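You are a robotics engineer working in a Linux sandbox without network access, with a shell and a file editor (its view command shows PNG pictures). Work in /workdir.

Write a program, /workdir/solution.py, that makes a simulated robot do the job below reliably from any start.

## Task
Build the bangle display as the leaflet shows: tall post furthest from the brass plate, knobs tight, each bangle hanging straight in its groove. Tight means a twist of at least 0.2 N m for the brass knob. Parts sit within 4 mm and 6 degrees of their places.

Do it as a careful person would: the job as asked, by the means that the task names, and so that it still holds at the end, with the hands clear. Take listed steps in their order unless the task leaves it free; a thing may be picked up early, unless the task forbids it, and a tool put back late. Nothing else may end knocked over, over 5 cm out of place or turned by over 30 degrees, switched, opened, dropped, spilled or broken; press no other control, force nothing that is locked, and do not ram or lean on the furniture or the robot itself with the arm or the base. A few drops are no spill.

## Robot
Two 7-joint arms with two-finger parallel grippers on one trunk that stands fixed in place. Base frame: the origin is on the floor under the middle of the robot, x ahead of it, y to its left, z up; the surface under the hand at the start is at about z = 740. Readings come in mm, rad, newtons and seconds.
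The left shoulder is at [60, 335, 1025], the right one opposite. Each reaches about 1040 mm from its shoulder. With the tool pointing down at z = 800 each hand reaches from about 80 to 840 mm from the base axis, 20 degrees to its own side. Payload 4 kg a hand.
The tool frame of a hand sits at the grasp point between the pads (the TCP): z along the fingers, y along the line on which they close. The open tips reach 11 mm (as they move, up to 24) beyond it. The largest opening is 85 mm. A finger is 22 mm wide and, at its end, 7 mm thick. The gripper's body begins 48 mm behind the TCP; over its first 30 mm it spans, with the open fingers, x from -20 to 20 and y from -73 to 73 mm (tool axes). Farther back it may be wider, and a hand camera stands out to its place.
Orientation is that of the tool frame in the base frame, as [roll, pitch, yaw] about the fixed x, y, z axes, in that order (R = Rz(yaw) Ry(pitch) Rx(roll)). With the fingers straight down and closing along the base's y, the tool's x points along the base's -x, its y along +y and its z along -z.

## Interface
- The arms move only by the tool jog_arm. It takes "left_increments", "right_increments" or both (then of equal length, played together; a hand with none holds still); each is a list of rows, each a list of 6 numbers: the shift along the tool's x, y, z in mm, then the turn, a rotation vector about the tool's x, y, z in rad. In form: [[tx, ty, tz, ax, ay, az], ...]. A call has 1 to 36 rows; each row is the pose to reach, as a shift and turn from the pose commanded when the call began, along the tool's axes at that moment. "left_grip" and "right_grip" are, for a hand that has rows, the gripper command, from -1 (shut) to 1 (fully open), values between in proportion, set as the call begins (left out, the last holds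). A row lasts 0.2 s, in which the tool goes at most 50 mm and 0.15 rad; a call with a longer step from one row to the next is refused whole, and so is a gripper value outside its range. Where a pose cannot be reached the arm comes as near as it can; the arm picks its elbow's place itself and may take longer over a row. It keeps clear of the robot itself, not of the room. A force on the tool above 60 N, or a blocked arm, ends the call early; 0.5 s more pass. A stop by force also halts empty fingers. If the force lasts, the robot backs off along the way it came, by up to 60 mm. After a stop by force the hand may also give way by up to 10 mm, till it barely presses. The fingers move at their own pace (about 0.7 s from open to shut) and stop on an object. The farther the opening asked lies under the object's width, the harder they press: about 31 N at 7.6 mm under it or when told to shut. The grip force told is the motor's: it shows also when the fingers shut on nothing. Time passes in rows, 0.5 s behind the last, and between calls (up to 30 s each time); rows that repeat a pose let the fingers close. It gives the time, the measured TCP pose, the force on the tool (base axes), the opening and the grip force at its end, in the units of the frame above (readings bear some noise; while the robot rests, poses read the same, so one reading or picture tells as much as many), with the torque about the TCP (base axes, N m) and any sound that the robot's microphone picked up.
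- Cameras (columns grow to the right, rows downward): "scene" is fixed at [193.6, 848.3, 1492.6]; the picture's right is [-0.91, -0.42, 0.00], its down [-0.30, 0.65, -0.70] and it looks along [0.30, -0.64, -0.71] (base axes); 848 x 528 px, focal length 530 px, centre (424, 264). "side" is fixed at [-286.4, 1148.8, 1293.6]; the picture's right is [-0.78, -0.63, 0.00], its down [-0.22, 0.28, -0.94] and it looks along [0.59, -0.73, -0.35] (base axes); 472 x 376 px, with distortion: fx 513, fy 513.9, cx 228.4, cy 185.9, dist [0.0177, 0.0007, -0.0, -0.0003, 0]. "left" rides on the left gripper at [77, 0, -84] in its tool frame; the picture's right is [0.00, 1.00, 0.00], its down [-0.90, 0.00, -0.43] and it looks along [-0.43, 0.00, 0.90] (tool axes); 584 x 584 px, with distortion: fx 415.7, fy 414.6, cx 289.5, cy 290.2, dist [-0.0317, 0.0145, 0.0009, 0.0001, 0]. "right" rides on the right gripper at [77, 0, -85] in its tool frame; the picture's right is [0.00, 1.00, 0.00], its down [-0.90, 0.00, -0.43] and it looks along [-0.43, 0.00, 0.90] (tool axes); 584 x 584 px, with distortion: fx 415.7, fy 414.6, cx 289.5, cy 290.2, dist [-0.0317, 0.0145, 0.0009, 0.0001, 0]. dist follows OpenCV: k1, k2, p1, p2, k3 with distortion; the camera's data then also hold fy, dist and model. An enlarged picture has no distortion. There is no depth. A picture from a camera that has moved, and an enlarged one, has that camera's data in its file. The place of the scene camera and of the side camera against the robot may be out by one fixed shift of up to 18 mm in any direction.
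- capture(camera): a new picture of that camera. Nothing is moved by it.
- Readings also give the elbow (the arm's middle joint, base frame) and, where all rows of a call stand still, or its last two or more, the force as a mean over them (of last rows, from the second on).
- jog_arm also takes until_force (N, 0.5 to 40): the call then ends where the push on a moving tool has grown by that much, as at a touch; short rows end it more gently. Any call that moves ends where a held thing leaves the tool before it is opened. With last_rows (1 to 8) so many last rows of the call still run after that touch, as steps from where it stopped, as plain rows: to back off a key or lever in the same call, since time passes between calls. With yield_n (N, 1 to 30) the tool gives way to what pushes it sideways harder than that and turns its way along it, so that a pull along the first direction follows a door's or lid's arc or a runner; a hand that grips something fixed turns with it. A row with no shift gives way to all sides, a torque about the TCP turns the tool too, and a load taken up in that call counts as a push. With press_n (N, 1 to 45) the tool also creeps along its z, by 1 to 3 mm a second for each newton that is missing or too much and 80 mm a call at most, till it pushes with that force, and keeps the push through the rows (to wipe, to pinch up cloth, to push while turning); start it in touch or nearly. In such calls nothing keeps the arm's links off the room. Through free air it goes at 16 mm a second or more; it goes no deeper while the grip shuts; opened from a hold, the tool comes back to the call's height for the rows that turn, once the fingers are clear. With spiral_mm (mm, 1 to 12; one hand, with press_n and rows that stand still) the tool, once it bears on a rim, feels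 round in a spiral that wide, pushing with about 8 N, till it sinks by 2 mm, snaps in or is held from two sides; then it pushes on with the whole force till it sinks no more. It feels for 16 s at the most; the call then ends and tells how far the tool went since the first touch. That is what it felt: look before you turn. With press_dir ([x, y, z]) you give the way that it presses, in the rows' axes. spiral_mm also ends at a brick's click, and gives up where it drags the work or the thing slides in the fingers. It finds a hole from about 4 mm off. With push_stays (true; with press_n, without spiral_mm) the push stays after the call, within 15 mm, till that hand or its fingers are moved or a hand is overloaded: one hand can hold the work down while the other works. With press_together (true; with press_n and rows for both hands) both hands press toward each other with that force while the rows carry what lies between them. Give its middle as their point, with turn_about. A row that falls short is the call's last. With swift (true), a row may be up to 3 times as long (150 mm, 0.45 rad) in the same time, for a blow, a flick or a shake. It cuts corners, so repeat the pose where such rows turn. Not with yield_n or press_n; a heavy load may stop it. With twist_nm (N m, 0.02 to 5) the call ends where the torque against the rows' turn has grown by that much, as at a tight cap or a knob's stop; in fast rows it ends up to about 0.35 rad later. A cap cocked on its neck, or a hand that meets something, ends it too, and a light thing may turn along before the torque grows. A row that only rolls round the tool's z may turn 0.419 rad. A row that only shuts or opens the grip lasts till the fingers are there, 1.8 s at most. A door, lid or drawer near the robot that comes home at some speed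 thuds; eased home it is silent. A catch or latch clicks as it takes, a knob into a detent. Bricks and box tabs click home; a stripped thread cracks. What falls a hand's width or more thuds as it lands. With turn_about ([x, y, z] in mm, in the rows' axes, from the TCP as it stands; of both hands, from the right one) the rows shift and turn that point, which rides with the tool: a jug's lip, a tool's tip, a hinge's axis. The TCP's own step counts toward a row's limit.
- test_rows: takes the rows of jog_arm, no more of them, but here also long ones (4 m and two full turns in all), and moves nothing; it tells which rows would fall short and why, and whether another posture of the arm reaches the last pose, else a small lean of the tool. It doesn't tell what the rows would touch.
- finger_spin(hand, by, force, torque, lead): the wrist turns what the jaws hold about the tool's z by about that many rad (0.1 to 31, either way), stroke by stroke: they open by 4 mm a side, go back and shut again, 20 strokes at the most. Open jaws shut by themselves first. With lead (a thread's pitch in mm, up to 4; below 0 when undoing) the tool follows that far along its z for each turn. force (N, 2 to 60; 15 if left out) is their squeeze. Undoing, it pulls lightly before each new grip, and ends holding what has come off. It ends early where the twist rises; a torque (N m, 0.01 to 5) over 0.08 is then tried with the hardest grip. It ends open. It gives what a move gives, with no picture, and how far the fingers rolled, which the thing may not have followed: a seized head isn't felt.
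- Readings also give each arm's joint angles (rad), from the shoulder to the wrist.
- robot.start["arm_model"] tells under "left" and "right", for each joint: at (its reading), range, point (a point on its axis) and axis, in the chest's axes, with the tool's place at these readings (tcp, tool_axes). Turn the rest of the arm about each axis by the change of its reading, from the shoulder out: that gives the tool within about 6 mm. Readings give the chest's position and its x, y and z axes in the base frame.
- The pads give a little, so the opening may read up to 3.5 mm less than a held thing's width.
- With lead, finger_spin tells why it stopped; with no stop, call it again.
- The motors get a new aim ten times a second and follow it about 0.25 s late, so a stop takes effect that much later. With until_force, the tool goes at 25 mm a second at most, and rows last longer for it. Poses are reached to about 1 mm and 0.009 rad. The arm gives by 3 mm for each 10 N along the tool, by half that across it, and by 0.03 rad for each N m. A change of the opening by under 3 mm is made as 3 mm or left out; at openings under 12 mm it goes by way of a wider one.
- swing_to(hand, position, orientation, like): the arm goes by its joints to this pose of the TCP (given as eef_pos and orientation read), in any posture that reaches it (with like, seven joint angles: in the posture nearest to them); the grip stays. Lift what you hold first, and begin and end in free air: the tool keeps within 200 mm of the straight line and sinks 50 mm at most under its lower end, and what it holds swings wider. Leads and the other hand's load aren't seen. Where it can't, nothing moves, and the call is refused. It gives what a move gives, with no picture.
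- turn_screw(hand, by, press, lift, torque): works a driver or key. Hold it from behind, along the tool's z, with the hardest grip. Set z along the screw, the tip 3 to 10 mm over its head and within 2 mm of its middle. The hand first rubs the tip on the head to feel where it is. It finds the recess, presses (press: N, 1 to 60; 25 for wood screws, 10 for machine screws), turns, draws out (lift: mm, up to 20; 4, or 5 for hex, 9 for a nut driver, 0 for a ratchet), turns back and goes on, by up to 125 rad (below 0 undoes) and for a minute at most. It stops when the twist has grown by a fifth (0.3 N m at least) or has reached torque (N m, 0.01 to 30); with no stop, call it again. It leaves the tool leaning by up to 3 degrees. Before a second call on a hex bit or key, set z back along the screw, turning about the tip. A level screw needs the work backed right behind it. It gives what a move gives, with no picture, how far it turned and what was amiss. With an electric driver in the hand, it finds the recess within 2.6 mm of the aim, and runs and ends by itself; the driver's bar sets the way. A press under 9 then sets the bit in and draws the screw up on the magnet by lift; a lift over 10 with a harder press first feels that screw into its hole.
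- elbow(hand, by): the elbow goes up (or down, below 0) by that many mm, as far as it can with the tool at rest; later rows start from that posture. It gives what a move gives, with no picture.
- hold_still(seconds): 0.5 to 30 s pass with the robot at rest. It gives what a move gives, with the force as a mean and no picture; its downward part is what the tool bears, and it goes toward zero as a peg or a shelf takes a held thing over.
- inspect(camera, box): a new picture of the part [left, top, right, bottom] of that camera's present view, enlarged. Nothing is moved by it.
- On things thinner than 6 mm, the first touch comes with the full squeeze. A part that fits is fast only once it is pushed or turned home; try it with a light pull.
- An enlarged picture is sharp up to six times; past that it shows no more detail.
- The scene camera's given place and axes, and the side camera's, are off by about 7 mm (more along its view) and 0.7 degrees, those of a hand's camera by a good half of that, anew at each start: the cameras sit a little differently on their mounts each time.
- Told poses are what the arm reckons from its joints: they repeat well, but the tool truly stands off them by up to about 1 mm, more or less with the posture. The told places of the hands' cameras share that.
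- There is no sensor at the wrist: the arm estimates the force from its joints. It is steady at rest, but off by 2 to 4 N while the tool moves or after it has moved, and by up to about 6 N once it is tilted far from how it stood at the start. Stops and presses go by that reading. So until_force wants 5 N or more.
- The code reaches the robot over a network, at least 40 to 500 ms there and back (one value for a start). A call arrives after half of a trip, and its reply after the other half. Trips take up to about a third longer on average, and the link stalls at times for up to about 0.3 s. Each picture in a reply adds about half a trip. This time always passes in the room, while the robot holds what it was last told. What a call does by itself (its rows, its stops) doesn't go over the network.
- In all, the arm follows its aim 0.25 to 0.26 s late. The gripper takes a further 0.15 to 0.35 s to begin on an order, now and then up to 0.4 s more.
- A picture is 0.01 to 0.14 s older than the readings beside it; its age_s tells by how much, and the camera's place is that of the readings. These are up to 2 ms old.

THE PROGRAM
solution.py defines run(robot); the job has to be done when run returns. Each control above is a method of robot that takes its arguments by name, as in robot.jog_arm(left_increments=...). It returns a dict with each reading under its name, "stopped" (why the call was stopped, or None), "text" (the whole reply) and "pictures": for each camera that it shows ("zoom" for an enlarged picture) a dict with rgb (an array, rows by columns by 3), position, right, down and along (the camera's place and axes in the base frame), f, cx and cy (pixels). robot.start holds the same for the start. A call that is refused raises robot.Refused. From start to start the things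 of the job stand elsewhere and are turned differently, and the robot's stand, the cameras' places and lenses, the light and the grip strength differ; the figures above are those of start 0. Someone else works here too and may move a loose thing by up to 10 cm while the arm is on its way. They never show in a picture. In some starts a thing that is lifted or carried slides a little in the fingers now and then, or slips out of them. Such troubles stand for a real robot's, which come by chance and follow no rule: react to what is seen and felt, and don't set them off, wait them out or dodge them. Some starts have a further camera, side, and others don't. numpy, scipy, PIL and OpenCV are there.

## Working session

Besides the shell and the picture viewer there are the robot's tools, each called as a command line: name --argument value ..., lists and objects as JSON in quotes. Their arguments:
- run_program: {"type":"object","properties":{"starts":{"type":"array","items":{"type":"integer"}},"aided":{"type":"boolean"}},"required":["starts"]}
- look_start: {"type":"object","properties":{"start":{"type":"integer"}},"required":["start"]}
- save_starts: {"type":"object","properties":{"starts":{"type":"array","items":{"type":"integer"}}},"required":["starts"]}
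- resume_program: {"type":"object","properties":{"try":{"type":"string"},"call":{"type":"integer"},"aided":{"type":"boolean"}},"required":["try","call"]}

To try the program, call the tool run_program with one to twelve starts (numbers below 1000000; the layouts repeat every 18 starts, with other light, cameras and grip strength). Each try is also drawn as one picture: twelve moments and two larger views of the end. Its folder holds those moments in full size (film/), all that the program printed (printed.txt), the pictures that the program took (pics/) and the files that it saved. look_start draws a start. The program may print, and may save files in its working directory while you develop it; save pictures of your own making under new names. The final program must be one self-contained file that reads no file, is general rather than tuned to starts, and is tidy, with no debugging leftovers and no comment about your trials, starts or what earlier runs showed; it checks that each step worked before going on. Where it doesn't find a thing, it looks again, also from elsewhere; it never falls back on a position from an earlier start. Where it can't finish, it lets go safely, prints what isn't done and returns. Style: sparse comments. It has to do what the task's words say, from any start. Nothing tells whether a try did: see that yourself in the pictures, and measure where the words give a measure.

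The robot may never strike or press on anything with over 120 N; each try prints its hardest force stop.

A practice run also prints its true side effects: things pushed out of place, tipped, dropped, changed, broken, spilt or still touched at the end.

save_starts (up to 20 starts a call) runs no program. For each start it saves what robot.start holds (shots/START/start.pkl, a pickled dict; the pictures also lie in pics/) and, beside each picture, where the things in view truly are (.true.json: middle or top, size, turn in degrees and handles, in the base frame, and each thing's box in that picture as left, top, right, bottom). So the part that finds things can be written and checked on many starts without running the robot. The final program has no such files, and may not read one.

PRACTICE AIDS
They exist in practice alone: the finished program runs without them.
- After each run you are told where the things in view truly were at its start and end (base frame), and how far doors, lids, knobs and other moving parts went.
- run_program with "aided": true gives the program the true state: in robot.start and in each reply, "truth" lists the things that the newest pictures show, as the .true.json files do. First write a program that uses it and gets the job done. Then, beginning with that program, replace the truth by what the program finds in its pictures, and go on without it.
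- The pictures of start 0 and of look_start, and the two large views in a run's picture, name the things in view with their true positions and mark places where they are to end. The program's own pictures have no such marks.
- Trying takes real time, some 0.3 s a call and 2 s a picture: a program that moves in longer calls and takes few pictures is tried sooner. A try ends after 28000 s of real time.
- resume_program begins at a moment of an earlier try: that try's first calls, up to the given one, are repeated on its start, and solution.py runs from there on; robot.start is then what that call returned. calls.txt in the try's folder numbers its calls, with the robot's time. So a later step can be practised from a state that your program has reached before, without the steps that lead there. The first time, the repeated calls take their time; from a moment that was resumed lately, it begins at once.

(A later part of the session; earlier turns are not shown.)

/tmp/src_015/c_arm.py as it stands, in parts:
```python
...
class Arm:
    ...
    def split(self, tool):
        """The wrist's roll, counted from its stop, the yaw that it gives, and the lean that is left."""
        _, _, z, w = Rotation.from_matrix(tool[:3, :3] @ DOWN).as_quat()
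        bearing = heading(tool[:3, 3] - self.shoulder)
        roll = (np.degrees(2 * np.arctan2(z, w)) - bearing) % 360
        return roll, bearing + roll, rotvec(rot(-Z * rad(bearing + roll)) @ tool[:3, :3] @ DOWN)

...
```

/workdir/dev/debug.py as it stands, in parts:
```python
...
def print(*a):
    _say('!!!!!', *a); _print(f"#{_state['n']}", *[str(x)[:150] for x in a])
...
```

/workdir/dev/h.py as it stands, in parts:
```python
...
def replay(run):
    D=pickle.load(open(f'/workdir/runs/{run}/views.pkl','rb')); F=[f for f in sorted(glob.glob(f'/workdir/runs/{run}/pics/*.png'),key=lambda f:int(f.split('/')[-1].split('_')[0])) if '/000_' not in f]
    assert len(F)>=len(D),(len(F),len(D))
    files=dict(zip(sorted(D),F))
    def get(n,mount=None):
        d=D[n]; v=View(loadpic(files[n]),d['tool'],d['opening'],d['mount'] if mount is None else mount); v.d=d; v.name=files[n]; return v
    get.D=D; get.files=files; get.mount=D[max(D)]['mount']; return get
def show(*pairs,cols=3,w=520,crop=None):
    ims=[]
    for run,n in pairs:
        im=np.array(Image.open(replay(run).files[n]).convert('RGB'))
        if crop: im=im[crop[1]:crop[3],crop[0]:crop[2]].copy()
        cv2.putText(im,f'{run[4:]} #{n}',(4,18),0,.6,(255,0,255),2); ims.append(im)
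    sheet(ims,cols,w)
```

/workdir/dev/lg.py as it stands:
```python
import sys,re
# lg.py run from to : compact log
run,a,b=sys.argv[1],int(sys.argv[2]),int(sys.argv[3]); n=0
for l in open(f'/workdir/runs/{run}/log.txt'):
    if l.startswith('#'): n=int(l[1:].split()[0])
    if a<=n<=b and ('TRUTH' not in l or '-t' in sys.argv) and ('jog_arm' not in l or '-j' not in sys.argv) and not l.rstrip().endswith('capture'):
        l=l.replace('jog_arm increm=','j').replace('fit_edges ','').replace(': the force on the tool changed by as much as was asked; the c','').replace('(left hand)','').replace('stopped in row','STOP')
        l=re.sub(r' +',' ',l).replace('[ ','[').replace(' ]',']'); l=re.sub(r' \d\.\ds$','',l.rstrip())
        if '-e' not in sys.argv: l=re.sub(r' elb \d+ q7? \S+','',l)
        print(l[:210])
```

View /workdir/runs/016_start65/film.png

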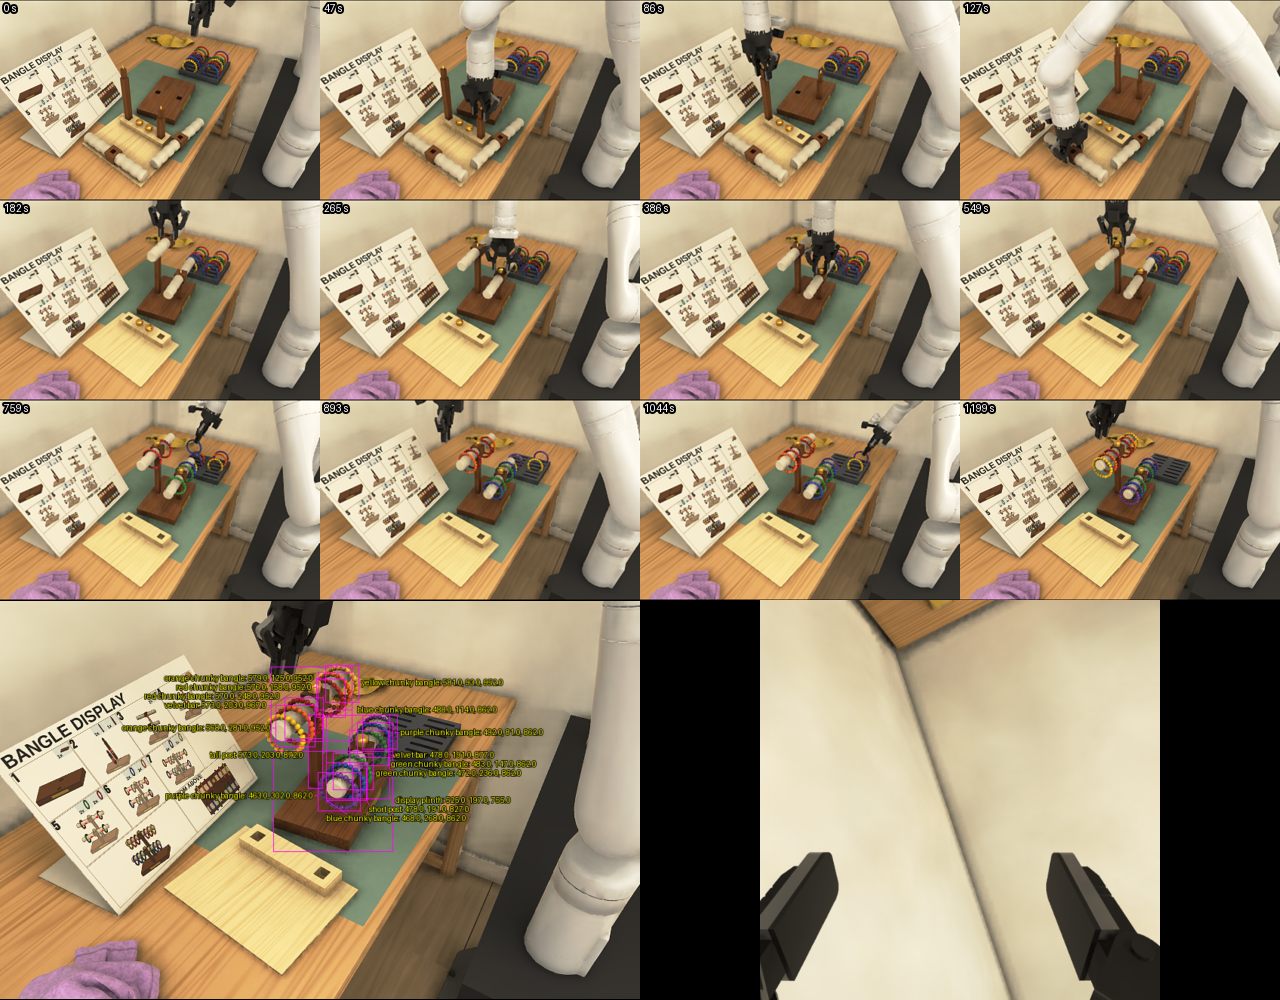

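```bash
cd /workdir/dev; python3 lg.py 016_start65 381 440 -t | grep -v "search \(green\|blue\|purple\|red\|yellow\)\|NOTE \(green\|blue\|purple\|red\|yellow\)" | cut -c1-170 | head -90; echo ......; python3 lg.py 016_start65 500 520 -e | cut -c1-200
```

```text
 search orange 0.47@600,289 0.40@537,283 0.40@639,289 0.31@645,265 0.30@495,277
 NOTE orange bangle [600. 280.] |
#382 935.5 j13 -> [484.2 -96. 1006.8] yaw 180 lean 30 off [-0.6 -0.5 -0.8] F [0.9 0.4 0.1] o 20.4
 search orange 0.15@369,-125 0.15@426,70 0.15@456,-125 0.15@369,-59 0.15@426,-254
 NOTE orange bangle [539.6 -95.5] |
#384 940.5 j14 -> [665.4 304.8 1054.5] yaw 200 lean 5 off [-0.7 0.7 0.1] F [0.2 -1.5 0.8] o 20.4
#386 945.7 j17 -> [599.6 210.1 1055.1] yaw 90 lean 5 off [-0.4 0.5 0.7] F [2.2 -0.2 -1.5] o 20.4
#387 948.2 elbow by=41.57 -> [599.4 210. 1054.8] yaw 90 lean 5 off [-0.6 0.4 0.4] F [-0.1 -1.9 -2.5] o 20.4
 search orange 0.53@525,265 0.53@480,262 0.51@504,244 0.47@546,268 0.46@561,247
 search orange 0.47@567,280 0.43@597,247 0.37@525,301 0.35@624,304 0.35@510,271
 NOTE orange bangle stray [600. 280.] 0.70 0.56 0.50 0.49 0.47 0.45 | (566.7 282.1 950.3) yaw 88.4 tilt 0.8*
 AIM orange bangle (566.7 282.1 950.3) yaw 88.4 tilt 0.8 grip 0 tool [526.2 283.1 984.4] [7.6 -0.4 -6.4]
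#389 957.9 j22 grip=-0.53 -> [487.3 285.3 1017.3] yaw 177 lean 50 off [-0.7 0.4 0.7] F [1.9 -3.7 0.1] o 20.4
 fit_ring orange q 0.67 (566.9 282.1 950.0) yaw 88.6 tilt 0.7 d [-0.1 -0.2 -0.3] [0. 0.1 0.3]
 AIM orange bangle (566.9 282.1 950.0) yaw 88.6 tilt 0.7 grip 0 tool [526.3 282.9 984.1] [7.6 -0.3 -6.4]
#391 960.5 j2 grip=-0.53 -> [500.7 284.5 1006.5] yaw 178 lean 50 off [-0.4 0.6 1.2] F [-1.7 -2.4 -0.5] o 20.4
#392 961.9 j2 -> [501. 283.8 1004.9] yaw 178 lean 50 off [-0.5 0.6 0.7] F [-1.2 -2.1 -0.1] o 20.4
#393 964.3 j7 until_=7 -> [525.9 283.5 984.4] yaw 178 lean 50 off [-0.4 0.6 0.3] F [-1.7 -2.8 -0.8] o 20.4
#394 966.1 j1 grip=-1.0 -> [525.4 283. 984.6] yaw 178 lean 50 off [-0.9 0.1 0.5] F [-0.7 -2.7 -1.2] o 10.0
#395 967.5 j2 -> [525.7 282.9 994.7] yaw 178 lean 50 off [-0.6 0. 0.6] F [0.9 -1.6 -1.2] o 10.0
#396 969.3 j2 until_=8 -> [523.8 277. 1001.8] yaw 186 lean 50 off [-0.7 0. 0.4] F [-0.5 -2.8 -0.7] o 10.0
#397 971.0 j3 -> [523.9 277.7 988.4] yaw 186 lean 50 off [-0.6 0.7 0.] F [-0.1 -2.8 -0.8] o 10.0
#398 972.4 j2 -> [524.6 277.1 988.5] yaw 186 lean 50 off [-0.4 0.8 0.2] F [-0.1 -2.2 -0.9] o 10.0
#399 974.0 j1 grip=-0.53 -> [525.1 276.7 988.4] yaw 186 lean 50 off [0.1 0.4 0.1] F [-0.9 -1.6 -0.4] o 20.0
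#400 976.3 j5 -> [486.8 272.4 1020.5] yaw 186 lean 50 off [0.1 0.4 0.3] F [-1.7 -2.2 -0.8] o 20.0
 TRUTH velvet bar (573.0, 203.0, 967.0) 94.0 0
 TRUTH red chunky bangle (570.0, 248.0, 952.0) -87.0 11
 TRUTH red chunky bangle (576.0, 158.0, 952.0) -86.0 11
 TRUTH orange chunky bangle (568.0, 281.0, 952.0) -84.0 5
 TRUTH orange chunky bangle (579.0, 125.0, 952.0) -86.0 11
 fit_ring orange q 0.62 (568.3 281.5 951.2) yaw -83.6 tilt 0.4 d [0.5 2.1 -0.9] [-0. -0.2 0.1]
===== the purple bangle at the right
#402 980.9 j13 grip=-0.53 -> [498.5 -96.8 878.6] yaw 182 lean 25 off [-0.4 0.5 -0.8] F [-0.1 -0.3 0.2] o 20.0
 fit_ring purple q 0.88 (542.8 -95.9 786.0) yaw 92.2 tilt 0.1 d [-0.4 -0.4 -0.] [0. -0.2 -0.2]
 Ring q 1.00 (542.8 -95.9 786.2) yaw 92.2 tilt 0.1 d [-0. -0. 0.2] [-0. 0. -0.]
#404 983.3 j2 grip=-0.53 -> [512.2 -96.6 851.5] yaw 182 lean 25 off [-0.2 0.5 0.1] F [0. -1.7 -1.6] o 20.0
#405 985.1 j4 until_=7 -> [520.6 -96.3 834.2] yaw 182 lean 25 off [0.1 0.5 0.] F [-0.7 -0.7 1.7] o 20.0
#406 986.8 j1 grip=-1.0 -> [520.4 -95.9 834.4] yaw 182 lean 25 off [-0.1 0.9 0.2] F [-0.2 -0.6 1.5] o 10.0
#407 989.2 j7 -> [519.9 -96. 924.3] yaw 182 lean 25 off [-0.6 0.8 0.1] F [0.1 -2.3 -3.2] o 10.0
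#408 991.7 j7 -> [519.6 -95.9 1139.4] yaw 182 lean 25 off [-0.3 0.1 -0.6] F [-0.3 -2.2 -2.1] o 10.0
#409 995.1 swing_to positi=[670.7614029212396, -149.76864284441632, 1380.064440730227] like=[0.857414968915553, 0.48, -0.04575, 0.9535, -2.06175, -0.68075, 1.632000000000
#410 995.1 swing_to positi=[545.2096994287278, -267.5418409045931, 1493.1042743920157] like=[0.8228299378311059, 0.37, -0.0305, 1.069, -1.3745, 0.10950000000000015, 1.088
#411 999.2 j13 -> [487.6 35.7 988.8] yaw 188 lean 16 off [0.3 2.5 1.6] F [0.8 -2.7 -1.5] o 10.0
#412 1000.6 j2 -> [486.8 33.3 986.6] yaw 188 lean 15 off [-0.5 0.1 -0.6] F [0.8 -1.1 -1.1] o 10.0
 TRUTH purple chunky bangle (499.0, 35.0, 936.0) -82.0 10
 fit_ring purple q 0.64 (500.5 36.0 935.3) yaw -82.4 tilt 15.1 d [-0.7 0.2 0.] [-0. 0. 0.]
 Ring q 1.00 (500.7 36.0 935.7) yaw -82.4 tilt 39.1 d [-0. -10. -1.5] [0. 0. -0.]
 Ring q 1.00 (500.3 36.0 934.5) yaw -82.3 tilt 27.1 d [-0.1 -0.5 0.5] [-0. 0. 0.]
 Ring q 1.00 (500.3 36.1 934.4) yaw -82.5 tilt 3.1 d [0. 0.2 0.3] [-0. 0. 0.]
 HELD [-0.1 -0.8 0.7] [0. -0. -0.]
 Bar q 0.81 (479.6 192.0 876.6) yaw -82.8 tilt 0.3 d [-0.1 -0.2 0.2] [-0. -0.3 -0.5]
#414 1004.1 j3 -> [485.1 32.5 927.9] yaw 187 lean 15 off [-0.4 -0.3 -0.8] F [0. -1. -0.3] o 10.0
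#415 1007.1 j10 until_=8 -> [479.4 79.1 928.3] yaw 187 lean 15 off [-0.3 -0.3 -0.3] F [-1. -4.6 -0.6] o 10.0
#416 1008.7 j3 -> [479.3 78.7 917.3] yaw 187 lean 15 off [-0.4 -0.7 -0.3] F [0.3 -1.1 1.] o 10.0
#417 1010.1 j2 -> [480.2 80.2 917.2] yaw 187 lean 15 off [0. 0. -0.7] F [-1. -2. 0.] o 10.0
#418 1011.5 j2 -> [479.9 79. 918.3] yaw 187 lean 15 off [0.1 -0.5 0.] F [-0.9 -1.7 -1.6] o 10.0
#419 1013.3 j1 grip=-0.53 -> [479.9 79.5 918.3] yaw 187 lean 15 off [0.1 0. 0.] F [-0.9 -1.7 -1.6] o 20.0
#420 1015.4 j5 -> [466.5 77.5 966.3] yaw 187 lean 15 off [-0.2 -0.4 -0.2] F [-1. -1.1 -2.5] o 20.0
 TRUTH green chunky bangle (472.0, 236.0, 862.0) -83.0 11
 TRUTH blue chunky bangle (468.0, 268.0, 862.0) -82.0 11
 TRUTH blue chunky bangle (488.0, 114.0, 862.0) -82.0 10
 TRUTH purple chunky bangle (492.0, 81.0, 861.0) -83.0 10
 fit_ring purple q 0.75 (493.5 81.9 859.5) yaw -82.9 tilt 0.3 d [-0.1 -0.1 -2.3] [-0. 0.3 -0.1]
===== the purple bangle at the left
#422 1018.2 j5 -> [466.6 77.1 1069.6] yaw 187 lean 15 off [0.1 -0.4 -0.4] F [-2.2 -1.7 -2.5] o 20.0
#423 1019.8 j3 -> [467. 77. 1139.3] yaw 187 lean 15 off [0.4 -0.1 -0.7] F [-1.2 -2.8 -1.1] o 20.0
#424 1023.2 swing_to positi=[673.6563836119568, 28.612868595283317, 1349.3455722782517] like=[0.4451786493330083, 0.24450000000000002, -0.2865, 1.2925, -2.1255, -0.648500
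#425 1026.6 swing_to positi=[597.6712044332735, -127.26456631526986, 1473.4838301734528] like=[0.4853572986660167, 0.21300000000000002, -0.191, 1.295, -1.417, 0.130999999
#426 1030.1 swing_to positi=[453.15247462330603, -141.24026413696723, 1303.5508702547108] like=[0.525535947999025, 0.1815, -0.09550000000000003, 1.2975, -0.70849999999999
#427 1033.5 swing_to positi=[376.2576263550222, 127.71683026737384, 1169.1358753431496] like=[0.5657145973320333, 0.15, 0.0, 1.3, 0.0, 1.69, 0.0] orient=[-3.1414966374270
#428 1036.7 j11 -> [441.7 -102.9 1006.5] yaw 180 lean 30 off [-0. -0.5 -1.1] F [0.3 0.2 -1.2] o 20.0
 search orange 0.15@383,60 0.15@422,-132 0.15@386,-261 0.15@392,-240 0.15@416,-75
 NOTE orange bangle [496.6 -102.4] |
#430 1040.0 j6 grip=-0.53 -> [398.9 -193.6 877.6] yaw 184 lean 25 off [-0.2 -0.1 -1.7] F [0.2 -3.2 -0.6] o 20.0
 fit_ring purple q 0.84 (442.7 -192.1 786.0) yaw 92.6 tilt 0.9 d [-0.6 -0. -0.] [0. -0.2 -0.6]
 Ring q 0.96 (442.5 -192.3 786.0) yaw 92.6 tilt 0.9 d [-0.2 0.2 -0.] [0. -0. -0.]
#432 1042.3 j2 grip=-0.53 -> [412.1 -193.1 849.9] yaw 183 lean 25 off [0. 0.2 -1.3] F [1.9 -1.5 -0.9] o 20.0
#433 1044.2 j4 until_=7 -> [420.1 -192.5 832.6] yaw 183 lean 25 off [0. 0.3 -1.4] F [-0.7 -0.6 1.] o 20.0
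#434 1046.0 j1 grip=-1.0 -> [420.5 -192.9 833.4] yaw 183 lean 25 off [0.4 -0.1 -0.6] F [-0.6 -0.7 0.7] o 10.0
#435 1048.4 j7 -> [420.9 -192.9 923.3] yaw 183 lean 25 off [0.8 -0.1 -0.7] F [-0.3 -2.1 -2.7] o 10.0
#436 1053.7 j20 -> [454.1 348. 989.2] yaw 187 lean 5 off [-1. -0.2 0.8] F [-1.4 -2.2 -0.5] o 10.0
 TRUTH purple chunky bangle (457.0, 347.0, 938.0) -83.0 20
 TRUTH yellow chunky bangle (538.0, -29.0, 786.0) -88.0 3
 fit_ring purple q 0.66 (458.9 348.1 937.1) yaw -83.0 tilt 5.4 d [0.5 -0. 0.] [-0. -0. -0.1]
 Ring q 0.83 (459.7 347.8 943.9) yaw -82.9 tilt 17.4 d [0.4 -3.6 -0.2] [0. -0. -0.]
 Ring q 0.80 (456.0 348.2 925.2) yaw -83.1 tilt 18.6 d [0. 4.9 -0.2] [0. -0. -0.]
 Ring q 0.77 (458.5 347.9 936.6) yaw -83.0 tilt 5.4 d [0.2 -0.5 -0.5] [0. -0. -0.]
 HELD [-0.7 0.7 -0.2] [-0. 0. 0.1]
 Bar q 0.87 (480.1 191.7 876.5) yaw -82.2 tilt 0.3 d [0.3 0.5 -0.1] [-0. 0.2 0.6]
#438 1057.2 j3 -> [453.7 348.4 929.6] yaw 188 lean 5 off [-0.7 0.1 0.2] F [0.3 0.4 -0.9] o 10.0
......
 fit_ring purple q 0.74 (464.2 303.5 860.7) yaw -82.5 tilt 3.3 d [-1.9 -0.6 -0.9] [-0. 3.2 -0.4]
===== the yellow bangle at the left
 fit_ring yellow q 0.71 (566.1 315.8 951.3) yaw -81.5 tilt 4.2 d [-1.4 -0.2 -0.7] [0. 4.1 4.2]
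#502 1179.9 j3 -> [453.7 302.8 1071.] yaw 170 lean 15 off [-0.8 -0.6 1.] F [-0.2 -1.7 -0.8] o 20.0 elb 1444 q 0.4,0.0,0.3,1.8,-0.0,1.1,0.2
#503 1185.9 j25 -> [365.1 142.6 1124.7] yaw 19 lean 5 off [-0.7 -1.1 0.3] F [-0.2 -0.1 -1.9] o 20.0 elb 1445 q 0.5,0.1,-0.1,1.5,0.1,1.5,2.2
#504 1187.1 j1 -> [365.3 142.8 1124.5] yaw 19 lean 5 off [-0.5 -0.9 0.1] F [-0.1 -0.1 -1.8] o 20.0 elb 1445 q 0.5,0.1,-0.1,1.5,0.1,1.5,2.2
 search wood 0.50@521,187
#506 1193.8 j24 -> [579. 176.9 1107.2] yaw 170 lean 10 off [-0.1 -0.4 -0.4] F [-0.8 -2.7 -1.6] o 20.0 elb 1403 q 0.6,0.4,0.5,1.1,-0.2,1.4,0.1
#507 1195.0 j1 -> [578.9 177. 1107.4] yaw 170 lean 10 off [-0.2 -0.3 -0.2] F [-0.8 -2.6 -1.5] o 20.0 elb 1404 q 0.6,0.4,0.5,1.1,-0.2,1.4,0.1
 Plinth q 0.53 (526.1 197.7 770.2) yaw 97.2 tilt 0.0 d [10. -5.1 0.2] [0. 0. 5.2]
#509 1198.1 j6 -> [556.2 315.5 1087.1] yaw 170 lean 15 off [-1.3 -0.5 0.2] F [-0.8 -1.2 -0.7] o 20.0 elb 1429 q 0.4,0.3,0.6,1.5,-0.2,1.2,0.4
 fit_ring yellow q 0.73 (566.4 315.1 951.0) yaw -85.6 tilt 2.5 d [-0.7 0. -1.] [-0. 2.4 0.1]
!!!!! The display is built.
```

```bash
cd /workdir/dev; F='search \(green\|blue\|purple\|red\|yellow\|orange\)'; python3 lg.py 016_start62 311 316 | grep -v "$F" | cut -c1-150; echo; python3 lg.py 016_start67 404 447 -t | grep -v "$F" | cut -c1-150 | head -70; echo; python3 lg.py 016_start71 318 327 -t | grep -v "$F" | cut -c1-150
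```

```text
#311 732.2 j15 grip=-0.53 -> [466.3 -237.1 870.3] yaw 193 lean 35 off [-0.2 -0.2 -0.1] F [-0.5 -1.6 0.] o 19.9
 fit_ring orange q 0.91 (524.0 -224.2 786.0) yaw 101.7 tilt 0.7 d [-0.3 0.1 -0.] [0. 0.1 -1.2]
 Ring q 1.00 (523.9 -224.1 785.8) yaw 101.7 tilt 0.7 d [0.1 0.1 -0.2] [0. 0. -0.]
#313 734.0 j5 grip=-0.53 -> [489.6 -231.4 882.8] yaw 192 lean 20 off [0.3 -0.5 0.2] F [-0.9 -0.9 0.9] o 19.9
 fit_ring orange q 0.91 (523.8 -224.4 785.8) yaw 102.5 tilt 0.7 d [-0.3 0.2 -0.] [-0. 0. 0.8]
 Ring q 1.00 (523.9 -224.3 786.0) yaw 102.5 tilt 0.7 d [0.1 -0.1 0.2] [-0. 0. -0.]
#315 735.9 j5 grip=-0.53 -> [466. -237.8 870.9] yaw 193 lean 35 off [-0.2 -0.7 0.5] F [-1.4 -1. 0.] o 19.9
 fit_ring orange q 0.92 (524.0 -224.2 786.0) yaw 101.7 tilt 0.6 d [0.1 -0.2 0.] [0. -0.2 -0.8]
 Ring q 1.00 (523.8 -224.2 785.8) yaw 101.7 tilt 0.6 d [0.1 0.2 -0.2] [0. 0. -0.]
!!!!! the orange bangle at the right: the orange bangle is not where it was
===== the orange bangle at the right

#404 753.0 j10 until_=8 -> [456.9 265.1 1020.3] yaw 211 lean 5 off [-0.3 -0.9 -0.1] F [0.2 1.5 -1.2] o 9.9
#405 754.1 j3 -> [457. 265.3 1010.4] yaw 211 lean 5 off [-0.2 -0.7 -0.] F [-0.3 1.1 -0.2] o 9.9
#406 755.1 j2 -> [457.6 266.3 1010.5] yaw 211 lean 5 off [0.2 -0.5 0.] F [0. 1.3 -0.7] o 9.9
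#407 756.4 j1 grip=-0.53 -> [457.6 266.3 1010.5] yaw 211 lean 5 off [0.2 -0.5 0.] F [0. 1.3 -0.5] o 20.1
#408 757.6 j3 -> [460.7 269.5 1060.8] yaw 211 lean 5 off [-0.3 0.6 0.5] F [2.3 1.8 0.3] o 20.1
 fit_ring yellow q 0.76 (451.7 265.2 950.6) yaw -59.0 tilt 0.3 d [-0.1 0.4 -1.3] [-0. 0.1 -0.6]
===== the last look
#410 760.1 j9 -> [451.1 206.3 1103.5] yaw 180 lean 10 off [-0.6 -0.2 0.1] F [0.7 -0.4 -2.3] o 20.1
#412 761.8 j5 -> [488.5 84.6 1104.1] yaw 180 lean 20 off [-0.4 -1.2 0.4] F [1. 0.3 -0.3] o 20.1
 fit_ring green q 0.78 (400.4 160.4 862.6) yaw -58.6 tilt 2.2 d [-1.4 -2.3 0.9] [0. 2. -0.1]
 fit_ring green q 0.67 (449.5 83.0 861.6) yaw -58.1 tilt 0.5 d [0.6 -0.1 -0.1] [-0. 0. 0.5]
 fit_ring blue q 0.56 (466.4 54.6 861.4) yaw -58.1 tilt 0.5 d [0.8 -0.3 -0.6] [0. 0.3 0.7]
 fit_ring red q 0.72 (532.4 132.7 952.1) yaw -59.2 tilt 1.0 d [-0.7 0.8 0.2] [0. 1.1 -0.5]
 fit_ring red q 0.88 (485.8 209.0 952.2) yaw -60.5 tilt 0.7 d [-0.4 0.2 0.4] [-0. 0.6 -1.9]
 fit_ring blue q 0.74 (384.1 190.5 862.0) yaw -63.6 tilt 5.7 d [-2.7 -0.3 0.1] [0. 5.5 -5.1]
 fit_ring blue q 0.74 (384.7 187.6 862.2) yaw -58.5 tilt 1.7 d [0.1 -1.4 0.3] [0. 1.5 0.]
 fit_ring purple q 0.60 (484.6 26.0 861.7) yaw -59.0 tilt 1.8 d [1.6 0.2 -0.1] [-0. -1.7 -0.2]
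 fit_ring purple q 0.44 (368.6 217.7 860.4) yaw -58.5 tilt 0.9 d [-0.8 0.6 -1.6] [-0. 0.6 0.1]
 fit_ring purple q 0.00 (368.5 216.7 862.0) yaw -58.5 tilt 0.5 d [0. 0. 0.] [-0. -0. 0.]
 fit_ring orange q 0.55 (469.3 236.8 951.0) yaw -59.0 tilt 0.2 d [0.5 0.3 -0.9] [-0. -0.2 -0.5]
 fit_ring orange q 0.55 (468.6 238.1 950.2) yaw -58.8 tilt 1.6 d [-0.9 0.4 -1.6] [0. 1.4 -0.2]
 fit_ring orange q 0.67 (549.9 104.3 951.7) yaw -59.3 tilt 0.6 d [-0.4 0.8 -0.2] [0. 0.6 -0.6]
 fit_ring yellow q 0.73 (567.0 75.7 952.2) yaw -58.6 tilt 0.3 d [0.1 0.6 0.3] [0. -0.2 0.1]
 fit_ring yellow q 0.54 (451.4 265.0 951.5) yaw -59.4 tilt 1.8 d [-0.1 -0. -0.4] [-0. 1.7 -1.1]
 fit_ring yellow q 0.37 (451.3 265.5 951.6) yaw -58.0 tilt 0.6 d [-0.6 0.2 -0.3] [0. 0.5 0.4]
===== the orange bangle at the left
 fit_ring orange q 0.55 (469.1 237.6 951.2) yaw -58.6 tilt 1.6 d [-0.3 0.6 -0.7] [-0. 1.5 -0.1]
===== the purple bangle at the left
 fit_ring purple q 0.00 (368.5 216.7 862.0) yaw -58.5 tilt 0.5 d [0. 0. 0.] [-0. -0. 0.]
#416 768.3 j25 -> [318.6 113.6 1122.5] yaw 26 lean 3 off [-0.5 0.2 0.] F [0.7 -1.9 -0.7] o 20.1
#417 769.7 j4 -> [301.2 116.1 1124.7] yaw 10 lean 5 off [-0.6 -0.1 0.3] F [1. -1.5 -1.] o 20.1
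 search wood 0.53@459,151
#419 775.0 j23 -> [503. 138.7 1108.6] yaw 160 lean 9 off [0.1 -0.7 -0.1] F [0.9 -0.7 -0.3] o 20.1
#420 776.1 j3 -> [516.1 140.8 1108.4] yaw 170 lean 10 off [-0.2 -0.1 0.8] F [0.3 0.3 0.7] o 20.1
 Plinth q 0.39 (468.4 146.8 770.0) yaw 120.9 tilt 0.0 d [-9.5 -5.1 -0.] [0. -0. -7.1]
#422 778.3 j7 -> [382.5 213.5 997.2] yaw 170 lean 5 off [-0.3 -0.7 0.7] F [0.2 0.5 0.5] o 20.1
 fit_ring purple q 0.55 (368.0 216.4 861.6) yaw -57.8 tilt 0.5 d [-0. -0.6 -0.4] [0. -0.2 0.8]
#424 782.0 j15 -> [368.7 219.7 1026.8] yaw 90 lean 15 off [0.2 -0.7 0.3] F [1.1 -1. 0.] o 20.1
 fit_ring purple q 0.72 (367.8 218.8 861.7) yaw -56.2 tilt 6.3 d [-2.1 0.5 -0.3] [-0. 6.1 2.3]
!!!!! the purple bangle at the left: the purple bangle is not at its place
===== the purple bangle at the left
#426 783.1 j2 -> [368.2 219.8 1070.1] yaw 90 lean 15 off [-0.5 0.1 0.1] F [0.9 -1. -1.1] o 20.1
#427 788.0 j21 -> [274. 181.9 994.] yaw 200 lean 40 off [-0.1 -0.4 0.] F [1.1 0.5 1.8] o 20.1
#428 791.6 elbow by=150.64 -> [274.1 181.9 994.2] yaw 200 lean 40 off [-0. -0.4 0.2] F [3.4 0.3 -0.3] o 20.1
 NOTE green bangle [368.5 216.7] |
 NOTE blue bangle [368.5 216.7] |
 NOTE purple bangle [368.5 216.7] |
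 NOTE red bangle [368.5 216.7] |
 NOTE orange bangle [368.5 216.7] |
 NOTE yellow bangle [368.5 216.7] |
#430 794.6 j7 -> [434.9 240.7 1054.5] yaw 200 lean 5 off [0.3 -0.1 0.1] F [0. 1.1 0.2] o 20.1
#432 798.6 j17 -> [368.4 146.4 1055.3] yaw 90 lean 5 off [-0.1 0.1 0.9] F [1.6 0.1 -0.6] o 20.1
 NOTE purple bangle stray [368.5 216.7] 0.69 0.54 0.52 0.46 0.40 0.34 | (368.5 217.9 859.9) yaw 121.4 tilt 0.4*
 AIM purple bangle (368.5 217.9 859.9) yaw 121.4 tilt 0.4 grip 0 tool [331.5 195.3 890.3] [7. 4.2 -5.7]
#434 810.2 j31 grip=-0.53 -> [296.2 173.7 919.1] yaw 211 lean 55 off [-0.1 -0.5 0.1] F [2.6 2. -0.7] o 20.1
#435 812.6 elbow by=78.39 -> [296.4 173.8 919.2] yaw 211 lean 55 off [0.1 -0.4 0.2] F [2.3 2.2 -1.1] o 20.1
 fit_ring purple q 0.74 (369.1 217.6 861.3) yaw 121.8 tilt 0.1 d [-0.6 -0.3 1.4] [-0. 0.5 0.4]
 AIM purple bangle (369.1 217.6 861.3) yaw 121.8 tilt 0.1 grip 0 tool [332.2 194.7 891.7] [7. 4.3 -5.7]
#437 813.9 j2 grip=-0.53 -> [308.5 179.8 911.1] yaw 212 lean 55 off [-0.8 -0.6 0.5] F [2.2 1. -0.3] o 20.1
#438 814.9 j2 -> [310. 180.2 910.7] yaw 212 lean 55 off [-0. -0.7 0.5] F [1.5 1.6 -0.5] o 20.1
#439 816.8 j7 until_=7 -> [331.6 194. 892.] yaw 212 lean 55 off [-0.6 -0.7 0.3] F [1.3 0.7 -1.4] o 20.1
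#440 818.0 j1 grip=-1.0 -> [331.7 194.1 892.1] yaw 212 lean 55 off [-0.5 -0.6 0.4] F [1.1 0.7 -1.3] o 9.9
#441 819.0 j2 -> [331.8 194.2 901.7] yaw 212 lean 55 off [-0.4 -0.5 -0.] F [1.2 1.1 -1.1] o 9.9
#442 820.0 j2 until_=8 -> [330.2 192.8 907.8] yaw 211 lean 55 off [-0.4 -0.5 0.4] F [1.4 1.7 -1.1] o 9.9
#443 821.1 j3 -> [330.4 192.9 895.1] yaw 211 lean 55 off [-0.2 -0.4 0.7] F [0.6 1.5 -1.2] o 9.9
#444 822.2 j1 grip=-0.53 -> [330.4 192.8 895.1] yaw 211 lean 55 off [-0.2 -0.5 0.7] F [0.6 1.4 -1.1] o 20.1
#445 823.4 j3 -> [294.6 171.1 923.4] yaw 211 lean 55 off [-0.9 -0.6 0.7] F [0.6 1.7 0.1] o 20.1
 TRUTH purple chunky bangle (370.0, 216.0, 862.0) -59.0 33
 TRUTH purple chunky bangle (485.0, 26.0, 862.0) -59.0 17
 fit_ring purple q 0.82 (369.5 217.7 861.3) yaw -59.2 tilt 0.9 d [-0.3 1.4 -0.8] [-0. -0.9 -0.6]

#318 725.2 j17 grip=-0.53 -> [313.2 -116.1 837.6] yaw 157 lean 54 off [-0.3 0.9 -1.] F [-0.6 -0.1 0.7] o 20.0
 fit_ring blue q 0.57 (391.0 -88.2 770.6) yaw -94.4 tilt 33.6 d [3. 0.1 -7.5] [0. -2. 3.5]
 AIM blue bangle (391.0 -88.2 770.6) yaw -94.4 tilt 33.6 grip 0 tool [350.2 -103.7 800.6] [7.7 2.9 -5.7]
#320 727.0 j2 grip=-0.53 -> [311.2 -117.9 827.8] yaw 161 lean 56 off [-0.5 0.5 -1.1] F [0.2 1.1 -0.6] o 20.0
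 fit_ring blue q 0.56 (390.8 -87.8 769.4) yaw -93.3 tilt 34.2 d [0.2 0.1 -1.2] [0. 0.6 1.]
 AIM blue bangle (390.8 -87.8 769.4) yaw -93.3 tilt 34.2 grip 0 tool [350. -104.2 798.8] [7.7 3.1 -5.6]
#322 728.9 j2 grip=-0.53 -> [324.9 -113.4 816.] yaw 161 lean 56 off [0.4 1.1 -1.2] F [-0.9 -0.2 -0.5] o 20.0
#323 730.0 j2 -> [324.2 -114.7 817.5] yaw 161 lean 56 off [0.1 0.8 -0.8] F [-1.5 -0.2 -0.8] o 20.0
#324 732.3 j7 until_=7 -> [350.6 -103.5 798.1] yaw 161 lean 56 off [0.6 0.7 -0.7] F [-0.6 1.2 -0.5] o 20.0
#325 733.7 j1 grip=-1.0 -> [350.2 -103.8 798.3] yaw 161 lean 56 off [0.2 0.4 -0.5] F [-0.6 1.1 -0.3] o 0.0
#326 735.3 j1 grip=-0.53 -> [350.2 -103.8 798.3] yaw 161 lean 56 off [0.2 0.4 -0.5] F [-0.6 1. -0.4] o 20.0
#327 736.5 j2 -> [324.9 -113.6 816.3] yaw 161 lean 56 off [0.4 0.9 -0.9] F [0.1 0.3 0.] o 20.0
!!!!! the blue bangle at the left: the fingers missed the blue bangle
===== the blue bangle at the left
```

```bash
cd /workdir/dev; cat > sum.py <<'EOF'
import sys,re,glob,numpy as np
for f in sorted(glob.glob(f'/workdir/runs/{sys.argv[1]}_start*/log.txt')):
    L=open(f).read().split('\n'); print('##',f.split('/')[-2]); step=''; n=0; out=[]
    for l in L:
        if l.startswith('#'): n=int(l[1:].split()[0])
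        if l.startswith('====='): step=l[6:].replace('the ','').replace(' bangle at','')
        if 'HELD' in l:
            v=[float(x) for x in re.findall(r'-?\d+\.\d*',l)]
            if abs(np.array(v[:3])).max()>2.5 or abs(np.array(v[3:])).max()>2: out.append(f'#{n} {step} HELD {v[:3]} {v[3:]}')
        if 'search wood' in l and 'finding' not in step and l.count('@')==1: out.append(f'#{n} {step} RELOCATE')
        if 'swing_to' in l and n>3: out.append(f'#{n} swing')
        if 'heard' in l or 'spiral' in l or '!!!!' in l or 'DROPPED' in l: out.append(f'#{n} {step} '+re.sub(r'.*(heard.*|spiral\S*)',r'\1',l)[:90])
    print('\n'.join('  '+o for o in out))
EOF
python3 sum.py 016
```

```text
## 016_start60
  #42 tall post HELD [-2.9, -0.7, -2.1] [0.2, -0.5, 0.2]
  #43 tall post HELD [-2.6, -0.5, -4.1] [0.2, -0.4, 0.2]
  #64 short bar HELD [2.9, -0.2, -0.7] [-0.0, 0.7, 0.0]
  #395 last look !!!!! The display is built.
## 016_start61
  #88 tall bar HELD [-0.2, 0.2, -2.9] [-0.2, 0.8, -0.2]
  #172 tall knob HELD [-2.8, 0.4, 0.8] [0.0, 0.0, 0.0]
  #379 purple left HELD [-0.3, 2.7, -0.3] [-0.0, 0.0, 0.6]
  #417 last look !!!!! The display is built.
## 016_start62
  #24 short post HELD [-0.6, 0.4, -3.3] [0.1, -0.2, -0.1]
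  #47 tall post HELD [-1.0, 0.5, -2.9] [-0.1, -0.2, -0.1]
  #316 orange right !!!!! the orange bangle at the right: the orange bangle is not where it was
  #432 last look !!!!! The display is built.
## 016_start63
  #154 tall knob HELD [-0.1, 0.5, 1.3] [0.0, 12.0, -0.0]
  #403 purple right RELOCATE
  #414 purple left RELOCATE
  #420 purple left !!!!! The display is built.
## 016_start64
  #372 purple left HELD [-7.1, -1.0, 0.9] [-0.0, 0.0, -0.0]
  #416 purple right RELOCATE
  #422 purple right !!!!! The display is built.
## 016_start65
  #89 tall bar HELD [-1.4, -1.0, 14.8] [0.5, 0.1, -0.1]
  #332 orange left !!!!! the orange bangle at the left: the orange bangle is not where it was
  #344 orange left HELD [-9.7, -0.1, 23.3] [0.0, -0.0, -0.0]
  #354 orange left RELOCATE
  #361 orange left !!!!! the orange bangle at the left: the orange bangle is not at its place
  #409 swing
  #410 swing
  #424 swing
  #425 swing
  #426 swing
  #427 swing
  #485 purple right RELOCATE
  #495 purple left RELOCATE
  #505 yellow left RELOCATE
  #510 yellow left !!!!! The display is built.
## 016_start66
  #23 short post HELD [-1.1, 0.3, 9.1] [0.1, -0.1, 0.2]
  #24 short post HELD [-0.6, 0.4, 7.6] [0.1, 0.2, 0.2]
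  #46 tall post HELD [-0.7, 1.3, -2.8] [-0.2, -0.2, -0.1]
  #402 purple left RELOCATE
  #408 purple left !!!!! The display is built.
## 016_start67
  #418 purple left RELOCATE
  #425 purple left !!!!! the purple bangle at the left: the purple bangle is not at its place
  #448 yellow left !!!!! The display is built.
## 016_start68
  #162 tall knob HELD [-2.7, 0.6, 1.1] [0.0, -0.0, -0.0]
  #405 purple left RELOCATE
  #414 yellow left !!!!! The display is built.
## 016_start69
  #43 tall post HELD [-1.1, -0.5, -2.8] [0.0, -0.4, -0.1]
  #102 short knob HELD [-3.3, 1.5, -0.9] [0.0, -0.0, 0.0]
  #311 orange right HELD [-3.3, 1.2, 0.1] [0.0, -0.0, -0.1]
  #395 purple left RELOCATE
  #405 yellow left RELOCATE
  #410 yellow left !!!!! The display is built.
## 016_start70
  #390 purple left HELD [-4.3, 1.0, -1.2] [-0.0, 0.0, -0.2]
  #432 yellow left RELOCATE
  #437 yellow left !!!!! The display is built.
## 016_start71
  #23 short post HELD [-2.6, 0.5, 0.1] [0.1, -0.6, -0.6]
  #67 short bar HELD [0.7, 0.8, 4.5] [-0.3, 0.4, -0.0]
  #327 blue left !!!!! the blue bangle at the left: the fingers missed the blue bangle
  #445 purple left RELOCATE
  #451 purple left !!!!! The display is built.
```

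```bash
cd /workdir/dev; F='search \(green\|blue\|purple\|red\|yellow\|orange\)'; python3 lg.py 016_start71 296 318 -t | cut -c1-170 | tail -42; python3 -c "
from h import *
g=replay('016_start71'); print([n for n in g.D if 300<n<335])
show(*[('016_start71',n) for n in g.D if 308<n<332][:6],cols=3,w=500)"
```

```text
 fit_ring blue q 0.92 (499.5 -124.0 785.8) yaw 87.9 tilt 1.9 d [-0. 0.4 -0.] [0. 0.1 -0.2]
 Ring q 1.00 (499.8 -124.0 785.8) yaw 87.9 tilt 1.9 d [0. -0.2 -0.] [-0. 0. -0.]
#299 688.2 j2 grip=-0.53 -> [474.9 -121.4 852.5] yaw 179 lean 20 off [-0.3 0.6 -0.9] F [-0.5 -0.2 0.3] o 20.0
#300 689.8 j4 until_=7 -> [481.6 -121.5 834.6] yaw 179 lean 20 off [-0.1 0.7 -0.9] F [-1.2 -1.5 1.8] o 20.0
#301 691.2 j1 grip=-1.0 -> [481.9 -121.4 834.7] yaw 179 lean 20 off [0.2 0.8 -0.8] F [-0.2 0.3 0.3] o 10.0
#302 693.4 j7 -> [481.4 -121.7 925.3] yaw 179 lean 20 off [-0.3 0.5 -0.2] F [-1.2 -0.3 -0.2] o 10.0
#303 695.4 j6 -> [521.2 -70.1 987.] yaw 197 lean 10 off [-0.3 0.6 -0.6] F [0.1 0. -1.3] o 10.0
 TRUTH blue chunky bangle (530.0, -68.0, 936.0) -73.0 10
 TRUTH orange chunky bangle (496.0, -190.0, 786.0) -92.0 2
 fit_ring blue q 0.77 (529.6 -67.0 935.6) yaw -73.6 tilt 10.5 d [-0.2 -0.7 0.] [0. 0. -0.7]
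 Ring q 1.00 (529.4 -67.6 934.9) yaw -73.6 tilt 10.5 d [0.5 -0.5 -0.6] [0. 0. -0.]
 HELD [-1.1 0.3 -0.2] [0. 0. 0.7]
 Bar q 1.00 (482.9 82.7 877.2) yaw -72.9 tilt 0.5 d [0.2 -1.4 0.1] [-0. -0.2 0.]
#305 697.3 j3 -> [521.2 -70.1 928.4] yaw 198 lean 10 off [0.1 0.5 -0.6] F [0. 0.2 -0.7] o 10.0
#306 701.4 j16 until_=8 -> [497.7 6.4 928.9] yaw 198 lean 10 off [0.2 0.6 -0.3] F [-0.8 0.1 -0.4] o 10.0
#307 702.8 j3 -> [497.8 6.3 919.3] yaw 198 lean 10 off [0.3 0.5 -0.9] F [0.7 -0.1 -0.4] o 10.0
#308 704.1 j1 grip=-0.53 -> [497.9 6.2 919.6] yaw 198 lean 10 off [0.4 0.4 -0.6] F [0.6 -0.1 -0.2] o 20.0
#309 705.9 j5 -> [488.7 3.3 969.2] yaw 198 lean 10 off [-0.2 0.2 -0.1] F [-0.8 -1.1 0.3] o 20.0
 TRUTH blue chunky bangle (506.0, 9.0, 862.0) -73.0 11
 fit_ring blue q 0.85 (505.9 8.7 861.2) yaw -73.1 tilt 0.8 d [-0.5 0.1 -0.9] [0. 0.6 -0.2]
===== the blue bangle at the left
#311 708.2 j5 -> [488.3 3.4 1069.7] yaw 198 lean 10 off [-0.4 0.1 -0.3] F [-0.3 -0.4 -0.8] o 20.0
#312 710.4 j7 -> [443.8 -202.8 1006.3] yaw 180 lean 30 off [-0.4 0.4 -1.3] F [-0.2 -0.7 -0.2] o 20.0
 search green 0.16@445,-257 0.15@394,-56 0.15@421,-233 0.15@442,-146 0.15@382,-383
 NOTE green bangle [499. -203.2] |
 search blue 0.48@442,-116 0.37@400,-92 0.36@421,-128 0.33@406,-71 0.28@391,-116
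 NOTE blue bangle [499. -203.2] |
 search purple 0.77@496,-158 0.57@475,-164 0.55@517,-164 0.44@454,-164 0.41@538,-158
 NOTE purple bangle [499. -203.2] 0.96 0.94 0.81 | (486.2 -162.3 786.0) yaw 95.1 tilt 1.0 | (390.5 -247.9 786.0) yaw 89.5 tilt 1.5
 search red 0.16@445,-257 0.15@394,-56 0.15@421,-233 0.15@442,-146 0.15@382,-383
 NOTE red bangle [499. -203.2] |
 search orange 0.99@496,-191 0.93@388,-215 0.63@448,-203 0.63@475,-191 0.59@409,-215
 NOTE orange bangle [499. -203.2] 0.92 0.92 0.91 0.91 0.39 | (496.1 -190.9 786.0) yaw 87.9 tilt 1.3 | (390.8 -215.7 786.0) yaw 88.2 tilt 1.4
 search yellow 0.84@499,-92 0.58@478,-95 0.58@520,-98 0.43@613,-368 0.40@502,-119
 NOTE yellow bangle [499. -203.2] 0.92 0.91 0.91 | (500.0 -92.3 786.0) yaw 88.1 tilt 1.9 | (393.8 -155.3 786.0) yaw 86.2 tilt 0.8
#314 713.1 j5 -> [513.1 -203. 1032.] yaw 180 lean 15 off [-0.4 0.2 -0.8] F [-1.8 -0.6 -0.2] o 20.0
#316 717.6 j15 -> [498.8 -216.9 1031.6] yaw 90 lean 15 off [-0.2 0.7 -1.2] F [-0.1 1. 1.1] o 20.0
 search blue 0.68@388,-83 0.50@409,-86 0.48@448,-134 0.47@409,-116 0.45@433,-80
 search blue 0.43@427,-122 0.40@481,-143 0.37@445,-89 0.34@448,-146 0.27@424,-155
 NOTE blue bangle stray [499. -203.2] 0.75 0.71 0.70 0.61 0.56 0.55 | (392.5 -89.9 778.3) yaw -98.9 tilt 35.5*
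 AIM blue bangle (392.5 -89.9 778.3) yaw -98.9 tilt 35.5 grip 0 tool [351.9 -103.8 809.3] [7.7 2.6 -5.9]
#318 725.2 j17 grip=-0.53 -> [313.2 -116.1 837.6] yaw 157 lean 54 off [-0.3 0.9 -1.] F [-0.6 -0.1 0.7] o 20.0
[304, 310, 313, 315, 317, 319, 321, 330, 332, 334]
```

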